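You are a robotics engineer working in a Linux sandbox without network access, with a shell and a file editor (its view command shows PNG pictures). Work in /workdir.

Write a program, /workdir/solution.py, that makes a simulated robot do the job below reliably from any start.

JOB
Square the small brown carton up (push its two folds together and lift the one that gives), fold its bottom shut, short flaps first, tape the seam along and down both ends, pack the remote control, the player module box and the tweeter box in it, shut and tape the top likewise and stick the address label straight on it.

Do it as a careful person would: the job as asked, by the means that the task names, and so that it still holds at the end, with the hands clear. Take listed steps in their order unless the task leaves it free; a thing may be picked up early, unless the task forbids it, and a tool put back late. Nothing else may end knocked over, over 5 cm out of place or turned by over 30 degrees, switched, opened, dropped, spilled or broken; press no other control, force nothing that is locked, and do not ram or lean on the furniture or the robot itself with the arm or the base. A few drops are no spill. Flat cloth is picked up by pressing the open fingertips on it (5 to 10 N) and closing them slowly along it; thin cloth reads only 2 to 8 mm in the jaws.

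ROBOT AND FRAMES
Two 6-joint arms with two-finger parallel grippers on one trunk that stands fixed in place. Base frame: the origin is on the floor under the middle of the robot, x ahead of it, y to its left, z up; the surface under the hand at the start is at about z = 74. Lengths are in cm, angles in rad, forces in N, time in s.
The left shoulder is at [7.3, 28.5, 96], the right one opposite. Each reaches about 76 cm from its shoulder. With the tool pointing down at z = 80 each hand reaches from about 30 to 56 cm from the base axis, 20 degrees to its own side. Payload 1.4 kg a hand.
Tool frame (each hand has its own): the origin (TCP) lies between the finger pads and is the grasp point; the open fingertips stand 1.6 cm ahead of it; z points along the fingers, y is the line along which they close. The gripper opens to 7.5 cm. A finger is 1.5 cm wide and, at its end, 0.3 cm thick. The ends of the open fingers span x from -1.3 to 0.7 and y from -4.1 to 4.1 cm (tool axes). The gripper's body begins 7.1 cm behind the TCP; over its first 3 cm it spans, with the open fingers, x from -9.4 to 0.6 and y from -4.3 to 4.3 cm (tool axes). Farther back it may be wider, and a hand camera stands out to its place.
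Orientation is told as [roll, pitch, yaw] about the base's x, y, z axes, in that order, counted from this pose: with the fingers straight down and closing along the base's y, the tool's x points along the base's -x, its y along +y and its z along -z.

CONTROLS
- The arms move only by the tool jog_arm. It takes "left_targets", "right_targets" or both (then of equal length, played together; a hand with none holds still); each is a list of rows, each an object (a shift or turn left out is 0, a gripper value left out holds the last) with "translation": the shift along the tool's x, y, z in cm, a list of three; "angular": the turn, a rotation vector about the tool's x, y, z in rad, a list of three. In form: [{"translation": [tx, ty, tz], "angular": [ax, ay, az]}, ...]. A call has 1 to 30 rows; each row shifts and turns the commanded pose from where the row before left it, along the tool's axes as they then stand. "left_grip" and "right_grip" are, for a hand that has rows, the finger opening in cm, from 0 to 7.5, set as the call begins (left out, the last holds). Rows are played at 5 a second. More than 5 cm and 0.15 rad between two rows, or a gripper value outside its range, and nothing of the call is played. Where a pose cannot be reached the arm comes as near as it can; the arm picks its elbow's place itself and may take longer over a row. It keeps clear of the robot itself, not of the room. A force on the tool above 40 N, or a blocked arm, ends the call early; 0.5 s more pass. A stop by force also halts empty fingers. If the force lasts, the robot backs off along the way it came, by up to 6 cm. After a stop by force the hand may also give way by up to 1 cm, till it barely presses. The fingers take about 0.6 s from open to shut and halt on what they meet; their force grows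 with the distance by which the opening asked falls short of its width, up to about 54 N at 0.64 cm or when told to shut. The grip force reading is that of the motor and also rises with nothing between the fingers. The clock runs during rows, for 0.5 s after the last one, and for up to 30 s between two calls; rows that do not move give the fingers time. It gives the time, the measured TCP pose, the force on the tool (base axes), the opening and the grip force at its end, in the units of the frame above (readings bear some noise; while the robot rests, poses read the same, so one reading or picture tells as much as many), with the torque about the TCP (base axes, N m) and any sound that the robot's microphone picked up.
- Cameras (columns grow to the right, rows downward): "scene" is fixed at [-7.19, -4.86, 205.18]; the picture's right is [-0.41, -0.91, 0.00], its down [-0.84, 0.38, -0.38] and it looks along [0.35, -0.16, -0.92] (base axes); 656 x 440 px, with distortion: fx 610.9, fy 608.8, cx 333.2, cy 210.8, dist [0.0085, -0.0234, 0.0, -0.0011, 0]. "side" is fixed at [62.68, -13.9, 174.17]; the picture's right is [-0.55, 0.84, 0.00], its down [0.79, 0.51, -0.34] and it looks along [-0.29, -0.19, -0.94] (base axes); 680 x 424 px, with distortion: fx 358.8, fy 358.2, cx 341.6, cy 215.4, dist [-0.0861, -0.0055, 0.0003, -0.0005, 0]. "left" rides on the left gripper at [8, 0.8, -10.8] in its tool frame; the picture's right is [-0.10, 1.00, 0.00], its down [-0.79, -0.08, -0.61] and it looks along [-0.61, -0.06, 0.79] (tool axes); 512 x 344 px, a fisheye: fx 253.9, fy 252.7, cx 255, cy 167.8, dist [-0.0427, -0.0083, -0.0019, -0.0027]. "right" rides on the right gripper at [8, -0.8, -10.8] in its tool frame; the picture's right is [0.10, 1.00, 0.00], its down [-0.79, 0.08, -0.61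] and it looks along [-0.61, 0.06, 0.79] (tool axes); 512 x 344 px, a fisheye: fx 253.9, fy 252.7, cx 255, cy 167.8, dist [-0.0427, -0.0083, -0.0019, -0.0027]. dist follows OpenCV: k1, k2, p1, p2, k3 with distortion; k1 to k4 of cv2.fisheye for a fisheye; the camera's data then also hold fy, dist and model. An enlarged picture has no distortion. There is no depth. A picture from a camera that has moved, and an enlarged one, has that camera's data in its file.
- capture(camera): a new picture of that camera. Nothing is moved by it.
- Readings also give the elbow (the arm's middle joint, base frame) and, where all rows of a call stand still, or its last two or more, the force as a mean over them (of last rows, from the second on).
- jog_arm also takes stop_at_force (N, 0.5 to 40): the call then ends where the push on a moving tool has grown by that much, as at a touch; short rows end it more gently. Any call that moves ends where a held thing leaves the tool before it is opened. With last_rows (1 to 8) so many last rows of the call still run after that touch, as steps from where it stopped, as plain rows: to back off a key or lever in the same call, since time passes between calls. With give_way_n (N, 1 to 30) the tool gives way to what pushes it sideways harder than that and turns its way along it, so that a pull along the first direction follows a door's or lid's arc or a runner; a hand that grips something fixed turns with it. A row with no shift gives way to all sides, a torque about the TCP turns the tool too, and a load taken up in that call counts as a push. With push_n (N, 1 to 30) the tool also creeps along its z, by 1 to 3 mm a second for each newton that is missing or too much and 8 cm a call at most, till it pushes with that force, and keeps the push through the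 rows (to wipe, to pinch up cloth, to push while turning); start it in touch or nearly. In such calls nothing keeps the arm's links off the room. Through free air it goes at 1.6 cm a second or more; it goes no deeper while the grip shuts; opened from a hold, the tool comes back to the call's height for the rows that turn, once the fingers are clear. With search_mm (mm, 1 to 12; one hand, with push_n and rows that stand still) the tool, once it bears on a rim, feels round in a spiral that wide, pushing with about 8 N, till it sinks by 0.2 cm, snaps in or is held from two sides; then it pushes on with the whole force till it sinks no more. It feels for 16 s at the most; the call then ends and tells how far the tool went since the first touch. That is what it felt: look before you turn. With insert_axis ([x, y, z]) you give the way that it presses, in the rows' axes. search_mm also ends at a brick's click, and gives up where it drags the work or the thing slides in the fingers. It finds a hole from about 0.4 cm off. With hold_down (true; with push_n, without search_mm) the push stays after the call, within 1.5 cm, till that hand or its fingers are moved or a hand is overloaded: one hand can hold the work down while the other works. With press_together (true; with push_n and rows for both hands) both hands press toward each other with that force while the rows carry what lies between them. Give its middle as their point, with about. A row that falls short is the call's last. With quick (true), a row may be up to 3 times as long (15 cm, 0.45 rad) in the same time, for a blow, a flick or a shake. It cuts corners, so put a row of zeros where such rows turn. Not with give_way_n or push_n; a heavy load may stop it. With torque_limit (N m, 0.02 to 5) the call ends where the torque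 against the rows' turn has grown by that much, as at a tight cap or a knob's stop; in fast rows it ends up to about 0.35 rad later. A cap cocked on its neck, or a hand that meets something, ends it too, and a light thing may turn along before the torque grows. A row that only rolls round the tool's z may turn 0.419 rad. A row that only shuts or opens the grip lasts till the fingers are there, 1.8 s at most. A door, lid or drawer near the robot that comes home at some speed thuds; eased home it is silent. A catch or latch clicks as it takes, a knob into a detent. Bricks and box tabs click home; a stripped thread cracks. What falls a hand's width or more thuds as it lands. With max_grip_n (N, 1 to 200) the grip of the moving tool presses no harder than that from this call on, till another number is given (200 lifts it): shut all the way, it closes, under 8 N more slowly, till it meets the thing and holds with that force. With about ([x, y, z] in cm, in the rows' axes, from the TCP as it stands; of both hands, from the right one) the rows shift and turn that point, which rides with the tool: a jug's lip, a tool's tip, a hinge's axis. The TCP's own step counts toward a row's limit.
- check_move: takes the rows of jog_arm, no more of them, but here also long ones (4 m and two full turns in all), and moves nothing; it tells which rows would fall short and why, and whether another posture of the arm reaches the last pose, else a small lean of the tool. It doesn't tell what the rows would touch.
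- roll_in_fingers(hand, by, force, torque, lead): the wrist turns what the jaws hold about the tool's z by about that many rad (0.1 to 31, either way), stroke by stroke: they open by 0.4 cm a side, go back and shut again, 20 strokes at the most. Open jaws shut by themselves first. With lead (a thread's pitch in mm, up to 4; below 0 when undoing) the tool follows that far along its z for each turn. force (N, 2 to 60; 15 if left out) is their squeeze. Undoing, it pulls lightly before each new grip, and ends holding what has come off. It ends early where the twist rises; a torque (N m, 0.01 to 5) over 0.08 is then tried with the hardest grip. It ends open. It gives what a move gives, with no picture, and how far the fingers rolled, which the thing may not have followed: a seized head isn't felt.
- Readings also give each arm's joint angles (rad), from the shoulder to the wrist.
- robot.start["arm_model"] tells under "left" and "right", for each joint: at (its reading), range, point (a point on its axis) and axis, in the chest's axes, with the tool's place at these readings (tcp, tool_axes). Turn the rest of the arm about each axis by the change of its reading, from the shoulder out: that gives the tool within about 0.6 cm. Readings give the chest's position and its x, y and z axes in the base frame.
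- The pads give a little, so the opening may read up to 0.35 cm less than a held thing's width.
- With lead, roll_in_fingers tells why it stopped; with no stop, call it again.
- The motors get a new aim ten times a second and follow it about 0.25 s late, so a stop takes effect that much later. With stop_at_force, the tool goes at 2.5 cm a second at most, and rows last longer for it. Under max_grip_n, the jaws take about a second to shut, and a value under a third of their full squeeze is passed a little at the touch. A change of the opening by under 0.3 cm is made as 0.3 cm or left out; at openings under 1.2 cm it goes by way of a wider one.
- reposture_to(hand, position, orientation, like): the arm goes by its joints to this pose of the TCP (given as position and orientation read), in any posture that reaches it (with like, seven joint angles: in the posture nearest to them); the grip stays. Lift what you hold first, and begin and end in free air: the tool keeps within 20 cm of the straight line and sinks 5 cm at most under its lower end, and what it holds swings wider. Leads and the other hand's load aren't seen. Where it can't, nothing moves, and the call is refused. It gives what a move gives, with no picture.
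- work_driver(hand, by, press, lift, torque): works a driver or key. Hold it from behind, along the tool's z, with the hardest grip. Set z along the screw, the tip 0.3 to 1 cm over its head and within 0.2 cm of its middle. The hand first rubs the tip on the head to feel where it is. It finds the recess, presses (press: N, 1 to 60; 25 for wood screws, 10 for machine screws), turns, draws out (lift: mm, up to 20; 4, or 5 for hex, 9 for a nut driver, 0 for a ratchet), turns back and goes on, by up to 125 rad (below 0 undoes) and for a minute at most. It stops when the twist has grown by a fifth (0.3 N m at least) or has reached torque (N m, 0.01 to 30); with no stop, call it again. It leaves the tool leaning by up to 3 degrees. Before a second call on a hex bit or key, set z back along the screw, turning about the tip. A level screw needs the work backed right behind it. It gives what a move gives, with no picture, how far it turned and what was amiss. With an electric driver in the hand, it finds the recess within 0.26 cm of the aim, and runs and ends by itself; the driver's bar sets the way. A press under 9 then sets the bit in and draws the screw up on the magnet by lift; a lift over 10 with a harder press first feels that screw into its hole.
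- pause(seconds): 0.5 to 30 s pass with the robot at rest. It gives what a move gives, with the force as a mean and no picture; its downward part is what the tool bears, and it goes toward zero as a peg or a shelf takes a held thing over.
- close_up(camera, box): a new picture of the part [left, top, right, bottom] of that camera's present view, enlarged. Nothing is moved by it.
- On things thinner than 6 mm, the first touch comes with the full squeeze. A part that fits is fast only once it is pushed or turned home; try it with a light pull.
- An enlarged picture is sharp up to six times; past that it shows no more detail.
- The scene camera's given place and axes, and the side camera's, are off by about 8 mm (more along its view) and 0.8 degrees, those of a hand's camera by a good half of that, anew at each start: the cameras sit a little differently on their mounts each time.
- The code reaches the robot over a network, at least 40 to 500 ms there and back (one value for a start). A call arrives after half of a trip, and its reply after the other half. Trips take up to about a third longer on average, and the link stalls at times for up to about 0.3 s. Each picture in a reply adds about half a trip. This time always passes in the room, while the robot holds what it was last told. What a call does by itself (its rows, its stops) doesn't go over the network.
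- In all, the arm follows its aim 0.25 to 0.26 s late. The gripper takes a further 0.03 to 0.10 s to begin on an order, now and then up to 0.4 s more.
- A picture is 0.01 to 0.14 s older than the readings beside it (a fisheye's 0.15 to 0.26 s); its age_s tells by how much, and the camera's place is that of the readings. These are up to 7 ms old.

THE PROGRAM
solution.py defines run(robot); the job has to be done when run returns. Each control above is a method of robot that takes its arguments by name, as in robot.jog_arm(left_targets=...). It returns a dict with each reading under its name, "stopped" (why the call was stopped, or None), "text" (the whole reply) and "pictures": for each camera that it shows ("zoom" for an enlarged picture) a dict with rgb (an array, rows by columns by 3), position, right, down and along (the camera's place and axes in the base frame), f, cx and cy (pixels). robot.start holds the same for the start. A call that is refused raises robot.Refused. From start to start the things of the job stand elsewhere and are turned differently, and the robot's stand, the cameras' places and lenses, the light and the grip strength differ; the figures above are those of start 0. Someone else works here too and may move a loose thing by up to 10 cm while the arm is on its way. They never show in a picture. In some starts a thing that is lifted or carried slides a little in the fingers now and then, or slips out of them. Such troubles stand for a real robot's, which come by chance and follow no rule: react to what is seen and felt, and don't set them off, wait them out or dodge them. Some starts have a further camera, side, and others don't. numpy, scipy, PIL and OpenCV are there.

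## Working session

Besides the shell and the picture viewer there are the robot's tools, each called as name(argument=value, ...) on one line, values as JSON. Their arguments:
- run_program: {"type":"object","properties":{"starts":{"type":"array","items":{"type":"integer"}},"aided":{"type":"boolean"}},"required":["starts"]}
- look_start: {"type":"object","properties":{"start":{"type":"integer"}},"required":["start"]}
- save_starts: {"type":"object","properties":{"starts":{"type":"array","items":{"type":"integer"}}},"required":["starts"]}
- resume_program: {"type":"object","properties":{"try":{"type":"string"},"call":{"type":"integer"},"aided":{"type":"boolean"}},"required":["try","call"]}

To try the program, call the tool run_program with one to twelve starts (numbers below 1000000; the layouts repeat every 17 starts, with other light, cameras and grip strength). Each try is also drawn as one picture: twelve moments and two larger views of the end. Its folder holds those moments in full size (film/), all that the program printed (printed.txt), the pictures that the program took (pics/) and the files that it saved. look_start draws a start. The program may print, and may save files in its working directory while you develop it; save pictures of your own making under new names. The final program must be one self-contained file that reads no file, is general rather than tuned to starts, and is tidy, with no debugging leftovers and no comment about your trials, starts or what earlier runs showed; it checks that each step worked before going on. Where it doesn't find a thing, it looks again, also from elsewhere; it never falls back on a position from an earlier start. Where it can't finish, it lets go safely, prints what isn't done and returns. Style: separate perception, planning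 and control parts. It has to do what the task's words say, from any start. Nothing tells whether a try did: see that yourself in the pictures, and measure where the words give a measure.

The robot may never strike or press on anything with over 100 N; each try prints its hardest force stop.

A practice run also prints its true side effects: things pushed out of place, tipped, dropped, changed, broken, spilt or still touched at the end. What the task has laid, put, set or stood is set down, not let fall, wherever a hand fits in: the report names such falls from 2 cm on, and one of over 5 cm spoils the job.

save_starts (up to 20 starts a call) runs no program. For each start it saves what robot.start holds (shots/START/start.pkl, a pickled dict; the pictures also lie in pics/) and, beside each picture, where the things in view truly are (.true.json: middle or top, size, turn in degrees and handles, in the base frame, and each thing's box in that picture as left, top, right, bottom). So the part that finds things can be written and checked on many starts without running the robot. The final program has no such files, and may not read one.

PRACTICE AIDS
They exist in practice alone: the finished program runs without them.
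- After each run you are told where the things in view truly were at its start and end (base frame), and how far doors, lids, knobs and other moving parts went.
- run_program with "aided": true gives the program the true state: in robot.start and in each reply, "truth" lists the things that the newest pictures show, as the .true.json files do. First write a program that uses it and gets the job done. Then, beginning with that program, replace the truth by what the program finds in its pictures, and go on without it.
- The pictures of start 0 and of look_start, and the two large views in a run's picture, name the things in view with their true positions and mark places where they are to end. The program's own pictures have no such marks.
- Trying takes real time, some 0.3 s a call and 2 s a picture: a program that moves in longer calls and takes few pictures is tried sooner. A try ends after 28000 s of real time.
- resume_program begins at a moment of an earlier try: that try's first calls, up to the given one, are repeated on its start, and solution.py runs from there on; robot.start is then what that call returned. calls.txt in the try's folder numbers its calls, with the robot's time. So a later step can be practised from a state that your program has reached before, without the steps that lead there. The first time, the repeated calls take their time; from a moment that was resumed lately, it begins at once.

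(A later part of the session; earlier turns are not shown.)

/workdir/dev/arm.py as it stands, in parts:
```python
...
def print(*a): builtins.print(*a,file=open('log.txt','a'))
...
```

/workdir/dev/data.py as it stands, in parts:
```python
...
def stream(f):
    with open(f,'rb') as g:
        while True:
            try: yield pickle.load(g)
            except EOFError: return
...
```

```bash
cd /workdir; cat dev/harness.py; ls runs | tail -5; ls runs/062_start13 runs/062_start13/pics | head -80; cat dev/logs.sh; cat dev/obs.py; cat dev/hist.py
```

```text
"""dev wrapper: logging, truth, checkpoints"""
import sys,pickle,time,os,traceback,builtins; sys.dont_write_bytecode=True
import sol; from sol import *
np.set_printoptions(precision=1,suppress=True,linewidth=250)
D=np.radians; DEG=np.degrees
class G: tube_n=-99; n=0; truth={}; fresh={}; work=None; step=''; clock=0; keep=True; out=None; verbose=False
def log(*a):
    s=' '.join(f'{x:.2f}' if isinstance(x,(float,np.floating)) else str(x) for x in a)
    s=' '.join(s.replace('[ ','[').replace('[ ','[').replace(' ]',']').replace('. ',' ').replace('.]',']').split())
    builtins.print(f'{G.n} {s}',file=G.out or open('log.txt','a'))
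def walls():
    F=G.fresh
    if 'C right wall' in F and 'C left wall' in F: G.truth.update(F); G.tube_n=G.n
class Proxy:
    def __init__(s,robot): s.r=robot; s.start=robot.start; s.Refused=robot.Refused; s.note(robot.start)
    def __getstate__(s): return {'r':None}
    def note(s,r):
        G.clock=r.get('clock',G.clock)
        if r.get('truth'): G.fresh={t['name'].replace('small brown carton','C').strip():t for t in r.get('truth',[])}; G.truth.update({k:t for k,t in G.fresh.items() if k not in('C right wall','C left wall')}); walls()
    def call(s,name,k):
        G.n+=1; r=getattr(s.r,name)(**k); s.note(r)
        extra=[l for l in r.get('text','').splitlines() if l.strip() and not l.startswith(('clock','left_','right_','chest','left joints','right joints','truth','truly','head pan'))]
        if extra and name not in('capture','close_up'): log('TEXT',' / '.join(extra)[:200])
        if name=='jog_arm':
            a=G.work.arms; pickle.dump((G.n,G.step,dict(a.commands),dict(a.aims),{k:v for k,v in r.items() if k not in('pictures','text','truth')},list(a.loads),[h for h in HANDS if h+'_targets' in k]),open('hist.pkl','ab')); pickle.dump((G.n,G.fresh),open('truth.pkl','ab'))
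        return r
    def jog_arm(s,**k): return s.call('jog_arm',k)
    def capture(s,**k): return s.call('capture',k)
    def close_up(s,**k): return s.call('close_up',k)
    def check_move(s,**k): return s.call('check_move',k)
_pic=Eyes._picture
def _picture(self,camera,data):
    p=_pic(self,camera,data); p.n=G.n
    if G.keep:
        d=dict(data); d['rgb']=cv2.imencode('.png',data['rgb'])[1]
        pickle.dump(dict(n=G.n,step=G.step,camera=camera,data=d,readings={k:v for k,v in self.arms.readings.items() if k not in('pictures','text','truth')},loads=dict(p.loads),bent=p.joints,truth=dict(G.truth),fresh=list(G.fresh)),open('obs.pkl','ab'))
    return p
Eyes._picture=_picture
TN={'tape gun':('red tape gun',0,2),'label':('address label',90,1),'remote control':('remote control',90,1),'player module box':('player module box',0,1),'tweeter box':('tweeter box',0,.5)}
def angles():
    nm=lambda k:''.join('K' if w=='back' else w[0].upper() if i==0 else w[0] for i,w in enumerate(k.split()[1:3]))
    return ' '.join(f"{nm(k)}{t['now']:.0f}" for k,t in sorted(G.fresh.items()) if 'now' in t and k.startswith('C ') and abs(t['now'])>2.5 and 'back wall' not in k and 'left wall' not in k and not('wall' in k and abs(t['now']-91)<2))
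def tube(T=None):
    T=T or G.truth; c=lambda k:np.array(T['C '+k]['centre'])
    u=unit(c('right wall')-c('left wall')); w=-unit(np.array(T['C right wall']['axis'])); n=unit(np.cross(u,w)); P=at((c('right wall')+c('left wall'))/2); P[:3,:3]=np.column_stack([np.cross(w,n),w,n]); return P
def safe(default):
    def deco(f):
        def g(*a,**k):
            try: return f(*a,**k)
            except Exception as e: log('DEVERR',f.__name__,repr(e)[:60]); return default
        return g
    return deco
@safe(np.zeros(3))
def off(world,name,place=None):
    P=world.place(name) if place is None else place
    if name=='carton' and G.n-G.tube_n<4: T=tube(); c,a,per=origin(T),heading(T),1
    elif name in TN and TN[name][0] in G.truth: t=G.truth[TN[name][0]]; c,a,per=np.array(t['centre']),D(t['yaw']+TN[name][1]),TN[name][2]
    else: return np.zeros(3)
    return np.r_[(origin(P)-c)[:2],DEG(wrap(heading(P)-a,per*np.pi))]
_rec=sol.recognise; _fc=sol.fit_carton
def _recognise(world,name,guess,pictures,cal,doubt=1.3):
    ok=_rec(world,name,guess,pictures,cal,doubt)
    if name!='carton':
        e=off(world,name) if ok else None
        if not ok or norm(e[:2])>.8 or abs(e[2])>5 or G.verbose: log('see',name[:5],e)
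    return ok
def _fit_carton(world,carton,pictures,cal,doubt=1.3):
    c,e=_fc(world,carton,pictures,cal,doubt); o=off(world,'carton',c.foot)
    if G.keep: pickle.dump((G.n,G.step,[getattr(p,'n',0) for p in pictures],carton,doubt,world,cal,c,e.support,o),open('fits.pkl','ab'))
    if G.judging is not None: G.judging.append(round(float(e.support),2))
    elif e.support<.43 or norm(o[:2])>.7 or abs(o[2])>2.5 or G.verbose: log('fit',''.join(p.camera[:2] for p in pictures),e.support,o,f'sh{DEG(c.shear):.0f}',*([DEG(c.flaps[:4]).round()] if max(c.flaps[:4])>.1 else []))
    return c,e
sol.recognise=_recognise; sol.fit_carton=_fit_carton
@safe(None)
def report(name,hands=HANDS):
    a=G.work.arms; R=attitude(G.work.world.carton.foot)
    if G.tube_n==G.n: T=tube(); s=[origin(T)-TABLE_Z*Z,f'y{DEG(heading(T)):.0f} r{DEG(np.arctan2(-T[2,1],T[2,2])):.0f}']
    else: s=[]
    log(name,*s,angles(),*[x for h in hands for x in (h[0],rotate(inverse(R),apply(a.pose(h),TIP)-apply(a.aims[h].pose,TIP)))])
class Stage(dict): pass
_chosen=sol.chosen; _move=Arms.move
def chosen_(ways,numbers):
    out={}
    for name,st in _chosen(ways,numbers).items():
        out[name]=st
        for aims in st.values():
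            for a in aims: a.name=name
    return out
def move_(self,ways,*a,**k):
    name=getattr(next(iter(ways.values()))[-1],'name','') if 'grips' not in k else 'grip'
    n=max(map(len,ways.values()))
    if G.pushing: name='push%.1f'%norm(list(ways.values())[-1][-1].wrench[:3])
    if n>1 and G.step+'.'+name in G.split:
        for i in range(n-1): _move(self,{h:w[min(i,len(w)-1):][:1] for h,w in ways.items()},*a,**k); report(' .',ways)
        ways={h:w[-1:] for h,w in ways.items()}
    try: return _move(self,ways,*a,**k)
    finally:
        if name and (name in G.show or 'all' in G.show or G.step in G.show): report(name,ways)
        if getattr(G,'abort',0) and not getattr(G,'dry',0) and G.tube_n==G.n and G.step.startswith('seal') and name in('press','fold','roll','climb','ease','finish'):
            o=off(G.work.world,'carton')
            if norm(o[:2])>5 or abs(o[2])>20: raise RuntimeError('dev abort')
        if name and (name in G.snap or G.step+'.'+name in G.snap): G.work.watch('carton')
sol.chosen=chosen_; Arms.move=move_; G.show=G.snap=G.split=()
_push=Arms.push
def push_(self,ways,force):
    G.pushing=True
    try: return _push(self,ways,force)
    finally: G.pushing=False
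Arms.push=push_; G.pushing=False
def mark(name):
    w=G.work; r=w.arms.readings; w.arms.readings={k:v for k,v in r.items() if k!='pictures'}
    pickle.dump((G.n,w,G.truth),open(f'state_{name}.pkl','wb')); log(f'== {name} t={G.clock:.0f} cpu={time.process_time():.0f}')
def begin(robot,frm=None):
    p=Proxy(robot)
    if frm:
        G.n,w,t=pickle.load(open(f'/workdir/runs/{frm[0]}/state_{frm[1]}.pkl','rb')); G.truth={**t,**G.truth}; w.arms.robot=w.eyes.robot=p
        w.calibration.__dict__.setdefault('surveyed',w.calibration.errors); w.__dict__.setdefault('gun_home',w.world.places[GUN])
        if getattr(G,'dry',0): robot.T=dict(w.arms.commands); robot.r.update(w.arms.readings); robot.r.pop('truth',0); robot.r['text']=''
    else: w=Work(p)
    G.work=w; G.robot=p; return w
NAMES='survey room square up1 seal1 about1 seal2 down up2 pack1 pack2 pack3 seal3 about2 seal4 gun label clear'.split()
def steps(a='survey',b='clear'): return [(n,f) for n,(_,f) in list(zip(NAMES,sol.STEPS))[NAMES.index(a):NAMES.index(b)+1]]
def where(e): return ' '.join(f'{f.name}:{f.lineno}' for f in [f for f in traceback.extract_tb(e.__traceback__) if 'harness' not in f.filename][-6:])
def go(robot,steps,frm=None):
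    try:
        w=begin(robot,frm)
        for name,f in steps:
            G.step=name; mark(name)
            if name=='survey': f=sol.survey
            def g(w):
                try: f(w)
                except Trouble as e:
                    log('TROUBLE',str(e)[:70],where(e)); G.troubles+=1
                    if G.troubles>G.patience: raise RuntimeError('dev patience')
                    raise
            if persist(w,g): raise RuntimeError('gave up')
            if not getattr(G,'dry',0) and name not in('survey','room','clear','gun'): report('done',())
        mark('end')
    except Exception as e:
        log('FAIL',type(e).__name__,str(e)[:150],where(e))
        mark('fail')
G.troubles=0; G.patience=3
_fh=sol.fit_held
def _fit_held(name,held,p,cal):
    r=_fh(name,held,p,cal); d=r@inverse(held); t=G.fresh.get(TN[name][0])
    e=origin(G.work.arms.pose(p.camera)@r@(GUN_LYING if name==GUN else shift(z=GOODS[name][0][2]/2)))-t['centre'] if t else np.zeros(3)
    if G.keep: pickle.dump((G.n,name,held,cal,r),open('held.pkl','ab'))
    if 'held' in G.show or norm(origin(d))>.7 or norm(rotation_vector(d))>.07 or norm(e)>.9: log('held',name[:4],origin(d)[::2],DEG(rotation_vector(d))[1].round(),e)
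    return r
sol.fit_held=_fit_held
_grip0=Arms.grip
def grip_(self,o,force=200):
    _grip0(self,o,force)
    if 'width' in G.show and not any(o.values()): log('width',*[self.opening(h) for h in o],*[self.readings.get(h+'_grip_force') for h in o])
Arms.grip=grip_
G.judging=None; _judge=Work.judge
def judge_(self,*o):
    G.judging=j=[]
    try: r=_judge(self,*o); return r
    finally:
        G.judging=None; e=off(self.world,'carton')
        if len(j)>len(o) or j[0]<max(j)-.02 or max(j)<.48 or norm(e[:2])>.7 or abs(e[2])>2.5 or 'judge' in G.show: log('judge',*j,e)
Work.judge=judge_
_bp=sol.best_place; _choose=sol.choose
def choose_(cal,ways,o,others=None):
    r=_choose(cal,ways,o,others); G.room=r[1]; return r
sol.choose=choose_; _goto=Work.go_to
def goto_(self,ways,numbers,busy=False):
    r=_choose(self.calibration,ways,self.world.obstacles(G.thing),self.arms.balls(OTHER[next(iter(ways))]) if busy else None)[1]
    if r<G.tight: log('tight',G.step,G.thing[:5],list(next(iter(ways.values())).stages)[-2],r)
    return _goto(self,ways,numbers,busy)
Work.go_to=goto_; G.tight=.4; _appr=Work.approach
def appr_(self,name,*a,**k): G.thing=name; return _appr(self,name,*a,**k)
Work.approach=appr_; _sid=sol.siding
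def sid_(cal,w,name,*a):
    t=time.process_time(); h,g=_sid(cal,w,name,*a); log('siding',name[:4],h[0],origin(w.places[name])[:2].round(),origin(g)[:2].round(),'%.0fs'%(time.process_time()-t)); return h,g
sol.siding=sid_
061_start16
061_start2
061_start4
061_start7
062_start13
runs/062_start13:
calls.txt
film
film.png
fits.pkl
held.pkl
hist.pkl
log.txt
obs.pkl
pics
printed.txt
solution.py
state_down.pkl
state_fail.pkl
state_pack1.pkl
state_pack2.pkl
state_pack3.pkl
state_seal2.pkl
state_seal3.pkl
state_up2.pkl
truth.pkl

runs/062_start13/pics:
363_zoom.json
363_zoom.png
364_left.json
364_left.png
365_right.json
365_right.png
366_zoom.json
366_zoom.png
367_zoom.json
367_zoom.png
368_zoom.json
368_zoom.png
369_zoom.json
369_zoom.png
371_left.json
371_left.png
372_right.json
372_right.png
373_zoom.json
373_zoom.png
374_zoom.json
374_zoom.png
379_left.json
379_left.png
380_right.json
380_right.png
381_zoom.json
381_zoom.png
382_zoom.json
382_zoom.png
384_left.json
384_left.png
385_right.json
385_right.png
386_zoom.json
386_zoom.png
387_zoom.json
387_zoom.png
390_right.json
390_right.png
394_left.json
394_left.png
395_zoom.json
395_zoom.png
396_zoom.json
396_zoom.png
397_right.json
397_right.png
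406_right.json
406_right.png
409_right.json
409_right.png
416_left.json
416_left.png
417_right.json
417_right.png
418_zoom.json
#!/bin/bash
# logs of the latest run (or of run $1), optionally filtered by $2
cd /workdir/runs; r=${1:-$(ls | tail -1 | cut -c1-3)}
for d in ${r}_*; do echo "## $d"; egrep "${2:-.}" $d/log.txt | cut -c1-${W:-170} | tail -${N:-200}; done
"""obs.py run cols width calls... : montage of recorded pictures by call number"""
import sys; sys.path.insert(0,'/workdir/dev')
from data import *
run,cols,w=sys.argv[1],int(sys.argv[2]),int(sys.argv[3]); ns=[]
for a in sys.argv[4:]:
    ns+=list(range(int(a.split('-')[0]),int(a.split('-')[-1])+1))
ims=[]
for o in stream(f'/workdir/runs/{run}/obs.pkl'):
    if o['n'] in ns:
        im=cv2.imdecode(o['data']['rgb'],1); h=int(w*.75); s=min(w/im.shape[1],h/im.shape[0]); im=cv2.resize(im,None,fx=s,fy=s,interpolation=cv2.INTER_AREA)[:h,:w]
        c=np.zeros((h,w,3),np.uint8); c[:im.shape[0],:im.shape[1]]=im; cv2.putText(c,str(o['n']),(3,14),0,.5,(255,255,0),1); ims.append(c)
montage(ims,cols,w)
"""hist.py run from to : poses of calls in the carton's frame"""
import sys; sys.path.insert(0,'/workdir/dev')
from data import *
np.set_printoptions(precision=1)
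run,a,b=sys.argv[1],int(sys.argv[2]),int(sys.argv[3])
f=[x for x in glob.glob(f'/workdir/runs/{run}/state_*.pkl')]; w=pickle.load(open(max(f,key=os.path.getmtime),'rb'))[1]
for n,step,cmd,aims,r,loads,hs in stream(f'/workdir/runs/{run}/hist.pkl'):
    if a<=n<=b:
        for h in hs:
            A=w.calibration.arm(h); q=read_joints(r,h); P=A.pose(q); qc=solve_joints(h,cmd[h])[0]
            B=Arm(h,np.r_[np.zeros(6),-1,np.zeros(5)]).balls(qc,r[h+'_grip_width']); g=TRUNK.gap(B[:,:3])-B[:,3]; g[UPPER_ARM]=99; g2=ball_gaps(B[:HAND_BALLS],B[UPPER_ARM])
            print(n,h[0],getattr(aims[h],'name',''),'tip',apply(P,TIP),'z',P[:3,2],'y',P[:3,1],'qc',qc,'w',r[h+'_grip_width'],'F',np.array(r[h+'_ft_force']),f'trunk {g.min():.1f}@{g.argmin()} arm {g2.min():.1f}')
```

```bash
cd /workdir; dev/logs.sh 062 | head -70; python3 - <<'E'
import sys; sys.path.insert(0,'dev')
from data import *
print([(o['n'],o['camera'][:2]) for o in stream('runs/062_start13/obs.pkl') if 455<o['n']<645])
E
cat dev/data.py
```

```text
## 062_start13
314 == seal2 t=420 cpu=0
338 width 2.18 54.00
349 TEXT heard: rip
350 TEXT heard: snap, rip, rip
352 TEXT heard: rip, rip
353 TEXT heard: snap
360 done Kb90 Fb90 Lb90 Rb90
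360 == down t=501 cpu=5
367 pinch [39.8 -18.4 12] y88 r90 Kb90 Fb90 Lb90 Rb90 l [-0.1 0.1 0.1] r [0.2 0.1 0.2]
368 [36.1 -18 10.7] y87 r-24 Kb90 Fb90 Lb90 Rb90 l [-0.2 0.2 0] r [0.2 -0 0.1]
369 [39.5 -17.9 10.4] y86 r-13 Kb90 Fb90 Lb90 Rb90 l [-0.2 0.1 0] r [0 -0 -0.1]
370 swing [41 -17.9 11] y86 r-19 Kb90 Fb90 Lb90 Rb90 l [-0.2 -0.1 0.1] r [-0.1 -0 0.2]
371 lower [41.4 -17.8 7.4] y86 r0 Kb90 Fb90 Lb90 Rb90 l [-0.3 0 -1] r [-0.2 -0.2 -0.2]
372 leave [41.4 -17.9 7.4] y86 r0 Kb90 Fb90 Lb90 Rb90 l [-0.2 0.1 -0.5] r [0.1 -0 0.2]
376 done [41.4 -17.9 7.4] y86 r0 Kb90 Fb90 Lb90 Rb90
376 == up2 t=523 cpu=6
384 width 0.31 22.00
392 done [39.8 -17.7 5] y84 r-90 Kb90 Fb90 Lb90
392 == pack1 t=552 cpu=8
396 siding remo r [66 -24] [39 -36] 0s
401 see remot [-2.4 -0.7 -0.5]
416 width 4.78 0.00
419 held remo [-0.1 0.2] 0.00 [0.8 -0.1 -0.5]
439 width 5.23 0.00
459 width 4.94 0.10
474 done [41.7 -22.6 5] y82 r-90 Kb90 Fb90 Lb90 Lt34 Rb90
474 == pack2 t=629 cpu=13
478 siding play l [55 7] [45 2] 0s
489 width 4.80 0.10
510 width 4.51 0.20
527 done [42.2 -26.2 5] y82 r-90 Kb90 Fb90 Lb90 Lt45 Rb90
527 == pack3 t=696 cpu=17
552 siding twee l [67 10] [39 2] 0s
566 width 5.57 9.70
567 TEXT stopped in row 5 (left hand): the held thing left the tool; the commanded pose is now the measured one
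567 TROUBLE a move was stopped (stopped in row 5 (left hand): the held thing left pack:2514 set_aside:2245 pick_up:2219 play:2042 move:1883 _play:1973
582 siding twee l [64 10] [39 2] 0s
596 width 6.00 0.10
623 width 6.00 0.10
641 done [38.3 -18.2 5] y85 r-90 Kb90 Fb90 Lt45 Rb90 Rt-19
641 == seal3 t=795 cpu=25
645 judge 0.51 0.50 0.54 0.46 0.35 0.36 [0.1 0 0.4]
676 width 0.07 0.10
724 fit leriscsi 0.30 [-0.5 0.1 -1.5] sh91 [44 84 90 84]
724 fit leriscsi 0.01 [18.6 27 -8.8] sh91 [38 84 90 84]
744 width 2.18 54.50
751 fit lescsi 0.10 [0.2 -6 0.4] sh90 [90 90 90 90]
751 fit lescsi 0.17 [0.1 -1.1 -0.1] sh91 [90 90 90 90]
756 FAIL RuntimeError dev abort persist:2579 seal:2499 lay_strip:2482 play:2042
756 == fail t=944 cpu=33
[(456, 'ri'), (457, 'sc'), (458, 'si'), (461, 'ri'), (464, 'le'), (465, 'ri'), (466, 'sc'), (467, 'si'), (469, 'le'), (470, 'ri'), (471, 'sc'), (472, 'si'), (475, 'le'), (476, 'ri'), (477, 'sc'), (478, 'si'), (480, 'le'), (481, 'ri'), (482, 'sc'), (483, 'si'), (485, 'le'), (486, 'ri'), (487, 'sc'), (488, 'si'), (491, 'le'), (492, 'le'), (494, 'le'), (500, 'le'), (501, 'ri'), (502, 'sc'), (503, 'si'), (506, 'le'), (507, 'ri'), (508, 'sc'), (509, 'si'), (512, 'ri'), (516, 'le'), (517, 'ri'), (518, 'sc'), (519, 'si'), (521, 'le'), (522, 'ri'), (523, 'sc'), (524, 'si'), (529, 'le'), (530, 'ri'), (531, 'sc'), (532, 'si'), (534, 'le'), (535, 'ri'), (536, 'sc'), (537, 'si'), (541, 'le'), (542, 'ri'), (543, 'sc'), (544, 'si'), (545, 'le'), (546, 'ri'), (547, 'sc'), (548, 'si'), (549, 'le'), (550, 'ri'), (551, 'sc'), (552, 'si'), (554, 'le'), (555, 'ri'), (556, 'sc'), (557, 'si'), (559, 'ri'), (560, 'sc'), (561, 'si'), (562, 'le'), (563, 'ri'), (564, 'sc'), (565, 'si'), (572, 'ri'), (573, 'sc'), (574, 'si'), (576, 'ri'), (577, 'sc'), (578, 'si'), (579, 'le'), (580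, 'ri'), (581, 'sc'), (582, 'si'), (584, 'le'), (585, 'ri'), (586, 'sc'), (587, 'si'), (589, 'ri'), (590, 'sc'), (591, 'si'), (592, 'le'), (593, 'ri'), (594, 'sc'), (595, 'si'), (598, 'le'), (599, 'le'), (601, 'le'), (605, 'le'), (606, 'ri'), (607, 'sc'), (608, 'si'), (610, 'le'), (611, 'ri'), (612, 'sc'), (613, 'si'), (616, 'le'), (617, 'sc'), (618, 'si'), (619, 'le'), (620, 'ri'), (621, 'sc'), (622, 'si'), (625, 'ri'), (627, 'le'), (628, 'ri'), (629, 'sc'), (630, 'si'), (632, 'le'), (633, 'ri'), (634, 'sc'), (635, 'si'), (638, 'le'), (639, 'ri'), (640, 'sc'), (641, 'si'), (642, 'le'), (643, 'ri'), (644, 'sc')]
import sys,pickle,json,glob,time,os; sys.path.insert(0,'/workdir/dev'); sys.dont_write_bytecode=True
from sol import *
np.set_printoptions(precision=2,suppress=True,linewidth=200)
D=np.radians
M=pickle.load(open('/workdir/tmp/M.pkl','rb'))
def tpose(t): return at(t['centre'])@turn(Z,D(t['yaw']))
def true_flat(n):
    t=M[n%17]['small brown carton inside']; p=apply(at(t['top'])@turn(Z,D(t['yaw'])),vec(7,4.2)); return Carton(p[0],p[1],D(t['yaw']),False,FLAT)
class FA:
    def __init__(s,r,loads=None,bent=None): s.readings=r; s.l=loads or {}; s.b=bent
    def bent(s,h): return s.b[h] if s.b else read_joints(s.readings,h)
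    def opening(s,h): return s.readings[h+'_grip_width']
    def load_balls(s,h): return s.l.get(h)
def start_pics(n,cal=None):
    s=pickle.load(open(f'/workdir/shots/{n}/start.pkl','rb')); cal=cal or Calibration()
    return [Picture(c,d,FA(s),cal) for c,d in s['pictures'].items()]
def montage(ims,cols,w,out='/workdir/tmp/a.png'):
    h=int(w*ims[0].shape[0]/ims[0].shape[1]); ims=[cv2.resize(i if i.ndim==3 else cv2.merge([i]*3),(w,h),interpolation=cv2.INTER_AREA) for i in ims]; ims+=[ims[0]*0]*(-len(ims)%cols)
    cv2.imwrite(out,np.vstack([np.hstack(ims[i:i+cols]) for i in range(0,len(ims),cols)])[...,::-1])
def u8(a,lo,hi): return np.uint8(np.clip((np.nan_to_num(a,nan=lo)-lo)/(hi-lo),0,1)*255)
def stream(f):
    with open(f,'rb') as g:
        while True:
            try: yield pickle.load(g)
            except EOFError: return
def load_obs(run,cal=None,keep=lambda o:True):
    cal=cal or Calibration(); out=[]
    for o in stream(f'/workdir/runs/{run}/obs.pkl'):
        if not keep(o): continue
        o['data']['rgb']=cv2.imdecode(o['data']['rgb'],1); p=Picture(o['camera'],o['data'],FA(o['readings'],o['loads'],o.get('bent')),cal); p.n=o['n']; p.truth=o['truth']; p.fresh=o['fresh']; p.step=o['step']; p.zoomed='dist' not in o['data'] and o['data']['f']>700; out.append(p)
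    return out,cal
def draw(p,model,values,obst=Boxes(),k=2,crop=True):
    o=Outline(p,model,model.boxes(*values),obst); im=cv2.resize(p.rgb,None,fx=k,fy=k,interpolation=cv2.INTER_CUBIC)
    if len(o.pixels)<5: return im
    off,st=o.edges(7)
    for q,n,f,s,ou,w in zip(o.pixels,o.normals,off,st,o.outer,o.weights):
        sup=(s/w*np.exp(-f**2/8)).max(); cv2.circle(im,tuple(np.int32(((q+.5)*k-.5)*4)),5,(0,255,0 if ou else 255) if sup>.4 else (255,0,0 if ou else 255),-1,cv2.LINE_AA,2)
    if crop:
        lo,hi=o.pixels.min(0)*k,o.pixels.max(0)*k; c=(lo+hi)/2; r=max((hi-lo)[0]/2/1.3,(hi-lo)[1]/2)+15
        im=cv2.getRectSubPix(im,(int(2.6*r),int(2*r)),tuple(map(float,c)))
    return im
FLATM=Model(lambda x,y,yaw:Carton(x,y,yaw,shear=FLAT).boxes(),'card')
def true_cal(ps,n,cal):
    T=true_flat(n); tv=np.array([T.x,T.y,T.yaw]); use=[p for p in ps if p.zoomed][-2:]+[p for p in ps if p.camera in HANDS][2:12]
    c0=Calibration()
    for h in HANDS: find_mount(c0,[p for p in ps if p.camera==h][:6])
    prior=e=Estimate.guess(c0,tv,[.05,.05,.005])
    for p in use:
        f=fit(FLATM,[p],e)
        if f.support>.4: e=f
    e=fit(FLATM,use,prior,start=e.mean); cal.errors=e.mean[:ERRORS]; cal.certainty=leading(e.certainty,ERRORS)
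    for p in ps:
        if p not in use: p.place(cal)
    return e,use
def wire(im,p,boxes,k=1,col=(0,255,0)):
    for P,s in zip(boxes.poses,boxes.sizes):
        for a in range(3):
            for u,v in product((-.5,.5),repeat=2):
                q=np.zeros((30,3)); q[:,a]=np.linspace(-.5,.5,30); q[:,(a+1)%3]=u; q[:,(a+2)%3]=v; w=apply(P,q*s); w=w[unit(w-origin(p.pose))@p.pose[:3,2]>.35]
                if len(w)>1: cv2.polylines(im,[np.int32(p.project(w)*k)],False,col,1,cv2.LINE_AA)
    return im
def plan_view(w,extra=(),title='',k=3):
    im=np.full((120*k,150*k,3),255,np.uint8); px=lambda P:np.int32(np.c_[(55-P[:,1])*k,(92-P[:,0])*k])
    cv2.fillPoly(im,[px(apply(w.table,np.array([[0,0,0],[200,0,0],[200,w.depth,0],[0,w.depth,0]])))],(240,228,210))
    def box(B,col,t=-1):
        for P,s in zip(B.poses,B.sizes):
            h=cv2.convexHull(px(apply(P,np.array(list(product((-.5,.5),repeat=3)))*s))); cv2.drawContours(im,[h],-1,col,t)
    if w.carton: box(w.carton.boxes(),(205,170,110))
    for nme,p in w.places.items(): box(bulk(nme,p),{'le':(180,180,180),'ta':(220,40,40),'la':(60,60,90),'re':(0,0,0),'pl':(0,160,0),'tw':(0,0,230)}[nme[:2]])
    box(TRUNK,(90,90,90),1)
    for B,col in extra: box(B,col,1)
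    cv2.putText(im,str(title),(5,20),0,.6,(0,0,0),2); return im
def true_carton(T,yaw=-QUARTER):
    """the Carton that the truth describes (needs both end walls)"""
    c=lambda k:np.array(T['C '+k]['centre']); sh=D(T['C right wall']['now'])
    z=unit(np.array(T['C right wall']['axis'])); d=c('right wall')-c('left wall'); d=unit(d-z*(d@z))
    x=rotate(turn(z,np.arctan2(CARD*np.cos(sh),20+CARD*np.sin(sh))),d); m=(c('right wall')+c('left wall'))/2
    names=[f'{w} {e}' for e in('top','bottom') for w in('front','right','back','left')]
    up=abs(z[2])>.7; want=vec(np.cos(yaw),np.sin(yaw),0)
    if x@want<0: x=-x; names=[names[i] for i in(2,3,0,1,6,7,4,5)]
    if (z[2] if up else np.cross(z,x)[2])<0: z=-z; sh=np.pi-sh; names=[names[i] for i in(6,5,4,7,2,1,0,3)]
    return Carton(m[0],m[1],np.arctan2(x[1],x[0]),up,sh,tuple(D(T.get(f'C {n} flap',{}).get('now',0)) for n in names))
def why(ways,cal=None,obst=Boxes(),numbers=None):
    """which limit binds on the best way"""
    cal=cal or Calibration(); n,room=(numbers,0) if numbers else choose(cal,ways,obst); print('room %.1f'%room,n)
    for h,k in n.items():
        w=ways[h]; P=w.poses[k]; q,r=cal.arm(h).solve(P); g=clearances(cal.arm(h).balls(q,w.opening,w.load),obst+w.avoid,None,w.slack)
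        names=[s for s,a in w.stages.items() for _ in a]
        for i,s in enumerate(names): print(h[0],s[:6].ljust(6),origin(P[i]).round(0),'z',P[i][:3,2].round(1),'q',q[i].round(1),'reach %.1f gap %.1f@%d'%(r[i],g[i].min(),g[i].argmin()))
        if w.swept is not None: print('swept %.1f'%(obst+TRUNK).gap(w.swept).min(),'liking %.1f'%w.liking[k])
```

```bash
cd /workdir; python3 dev/obs.py 062_start13 4 400 465-467 470-472 633-635 639-641
```

```text
(no output)
```

View /workdir/tmp/a.png

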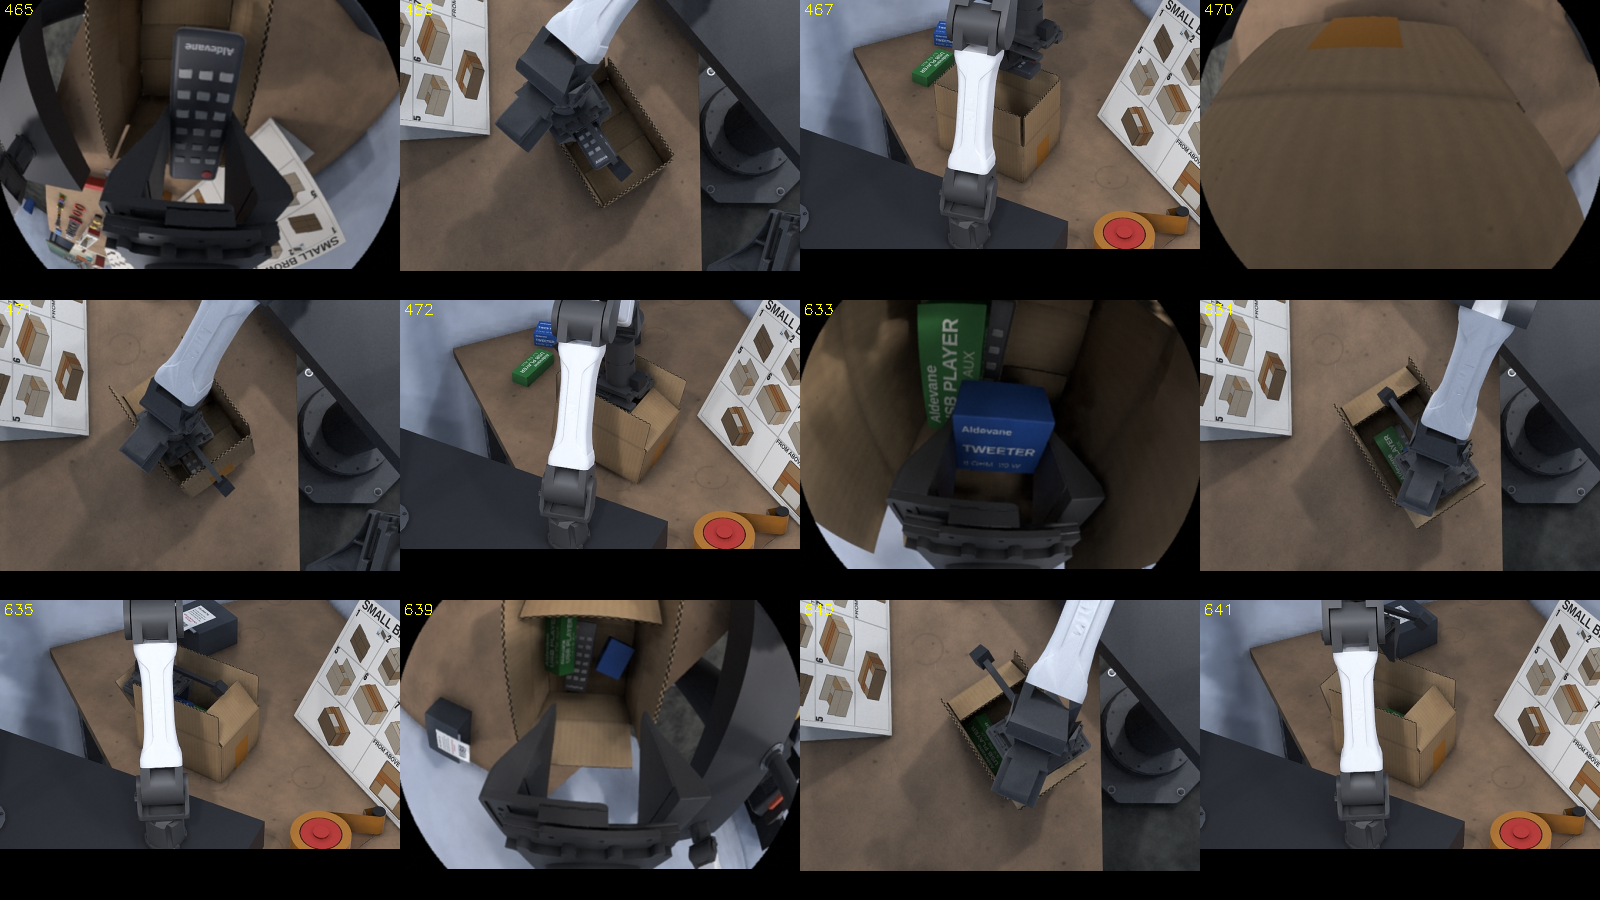

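```bash
cd /workdir; python3 - <<'E'
import sys; sys.path.insert(0,'dev')
from data import *
print([(o['n'],o['camera'][:2]) for o in stream('runs/062_start13/obs.pkl') if 314<o['n']<395])
for n,t in stream('runs/062_start13/truth.pkl'):
    if n in (367,):
        for k,v in t.items(): print(k,{a:b for a,b in v.items() if a not in('name','box')})
E
python3 dev/obs.py 062_start13 4 400 315-318 357-360 363-366; ls runs/062_start13/film; tail -20 runs/062_start13/printed.txt
```

```text
[(315, 'le'), (316, 'ri'), (317, 'sc'), (318, 'si'), (319, 'sc'), (320, 'si'), (322, 'le'), (323, 'ri'), (324, 'sc'), (325, 'si'), (329, 'le'), (330, 'ri'), (331, 'sc'), (332, 'si'), (334, 'le'), (335, 'ri'), (336, 'sc'), (337, 'si'), (340, 'ri'), (343, 'le'), (344, 'sc'), (345, 'si'), (346, 'ri'), (354, 'ri'), (357, 'ri'), (363, 'le'), (364, 'ri'), (365, 'sc'), (366, 'si'), (373, 'le'), (374, 'ri'), (375, 'sc'), (376, 'si'), (379, 'le'), (380, 'ri'), (381, 'sc'), (382, 'si'), (389, 'le'), (390, 'ri'), (391, 'sc'), (392, 'si'), (393, 'le'), (394, 'ri')]
C {'centre': [47.0, -18.8, 85.9], 'size': [20.0, 9.6, 0.4], 'yaw': 88.0, 'tilt': 90, 'foot_top_z': [81.1, 90.8]}
remote control {'centre': [65.4, -24.1, 74.9], 'size': [4.2, 12.5, 1.9], 'yaw': -63.0, 'tilt': 0, 'foot_top_z': [74.0, 75.9]}
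C inside {'top': [39.8, -18.5, 90.2], 'size': [18.8, 12.8], 'yaw': 88.0}
player module box {'centre': [54.9, 6.9, 75.4], 'size': [10.5, 4.2, 2.8], 'yaw': 176.0, 'tilt': 0, 'foot_top_z': [74.0, 76.8]}
tweeter box {'centre': [67.2, 10.1, 75.8], 'size': [5.6, 5.2, 3.6], 'yaw': -76.0, 'tilt': 0, 'foot_top_z': [74.0, 77.6]}
address label {'centre': [70.3, -0.8, 81.5], 'size': [6.2, 10.0, 0.0], 'yaw': -118.0, 'tilt': 0, 'foot_top_z': [81.4, 81.6]}
C right wall {'centre': [40.2, -8.2, 85.9], 'moves': 'turns', 'axis': [0.0, 0.01, 1.0], 'pivot': [47.2, -8.8, 85.9], 'now': 89.4, 'shut_open': [90.0, 0.0]}
C left wall {'centre': [39.4, -28.6, 86.0], 'moves': 'turns', 'axis': [0.0, 0.01, 1.0], 'pivot': [32.4, -28.1, 86.0], 'now': 89.4, 'shut_open': [90.0, 0.0]}
C right bottom flap {'centre': [40.1, -11.8, 90.3], 'handles': [[42.2, -14.6, 90.4]], 'moves': 'turns', 'axis': [1.0, -0.05, 0.0], 'pivot': [40.3, -8.2, 90.3], 'now': 90.0, 'shut_open': [90.0, 0.0]}
C left bottom flap {'centre': [39.6, -25.0, 90.4], 'handles': [[37.5, -22.2, 90.4]], 'moves': 'turns', 'axis': [-1.0, 0.05, 0.0], 'pivot': [39.4, -28.6, 90.4], 'now': 90.0, 'shut_open': [90.0, 0.0]}
C right top flap {'centre': [40.3, -8.3, 77.9], 'handles': [[40.3, -8.3, 75.2]], 'moves': 'turns', 'axis': [-1.0, 0.05, 0.0], 'pivot': [40.3, -8.3, 81.5], 'now': -0.0, 'shut_open': [90.0, 0.0]}
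C left top flap {'centre': [39.4, -28.6, 78.0], 'handles': [[39.4, -28.6, 75.3]], 'moves': 'turns', 'axis': [1.0, -0.05, 0.0], 'pivot': [39.4, -28.6, 81.6], 'now': 0.3, 'shut_open': [90.0, 0.0]}
C back wall {'centre': [32.7, -18.1, 86.0], 'moves': 'turns', 'axis': [0.0, 0.01, 1.0], 'pivot': [33.3, -8.1, 85.9], 'now': 90.6, 'shut_open': [90.0, 0.0]}
C back bottom flap {'centre': [36.2, -18.2, 90.7], 'handles': [[39.1, -15.1, 90.7]], 'moves': 'turns', 'axis': [0.04, 1.0, -0.01], 'pivot': [32.7, -18.0, 90.8], 'now': 90.3, 'shut_open': [90.0, 0.0]}
C back top flap {'centre': [32.7, -18.1, 77.6], 'handles': [[32.8, -18.1, 74.8]], 'moves': 'turns', 'axis': [-0.04, -1.0, 0.01], 'pivot': [32.7, -18.1, 81.1], 'now': 1.0, 'shut_open': [90.0, 0.0]}
C front bottom flap {'centre': [43.4, -18.6, 90.7], 'handles': [[40.6, -21.7, 90.7]], 'moves': 'turns', 'axis': [-0.04, -1.0, 0.01], 'pivot': [47.0, -18.8, 90.8], 'now': 90.3, 'shut_open': [90.0, 0.0]}
00_365s.png
01_408s.png
02_431s.png
03_480s.png
04_535s.png
05_563s.png
06_624s.png
07_659s.png
08_734s.png
09_815s.png
10_858s.png
11_944s.png
```

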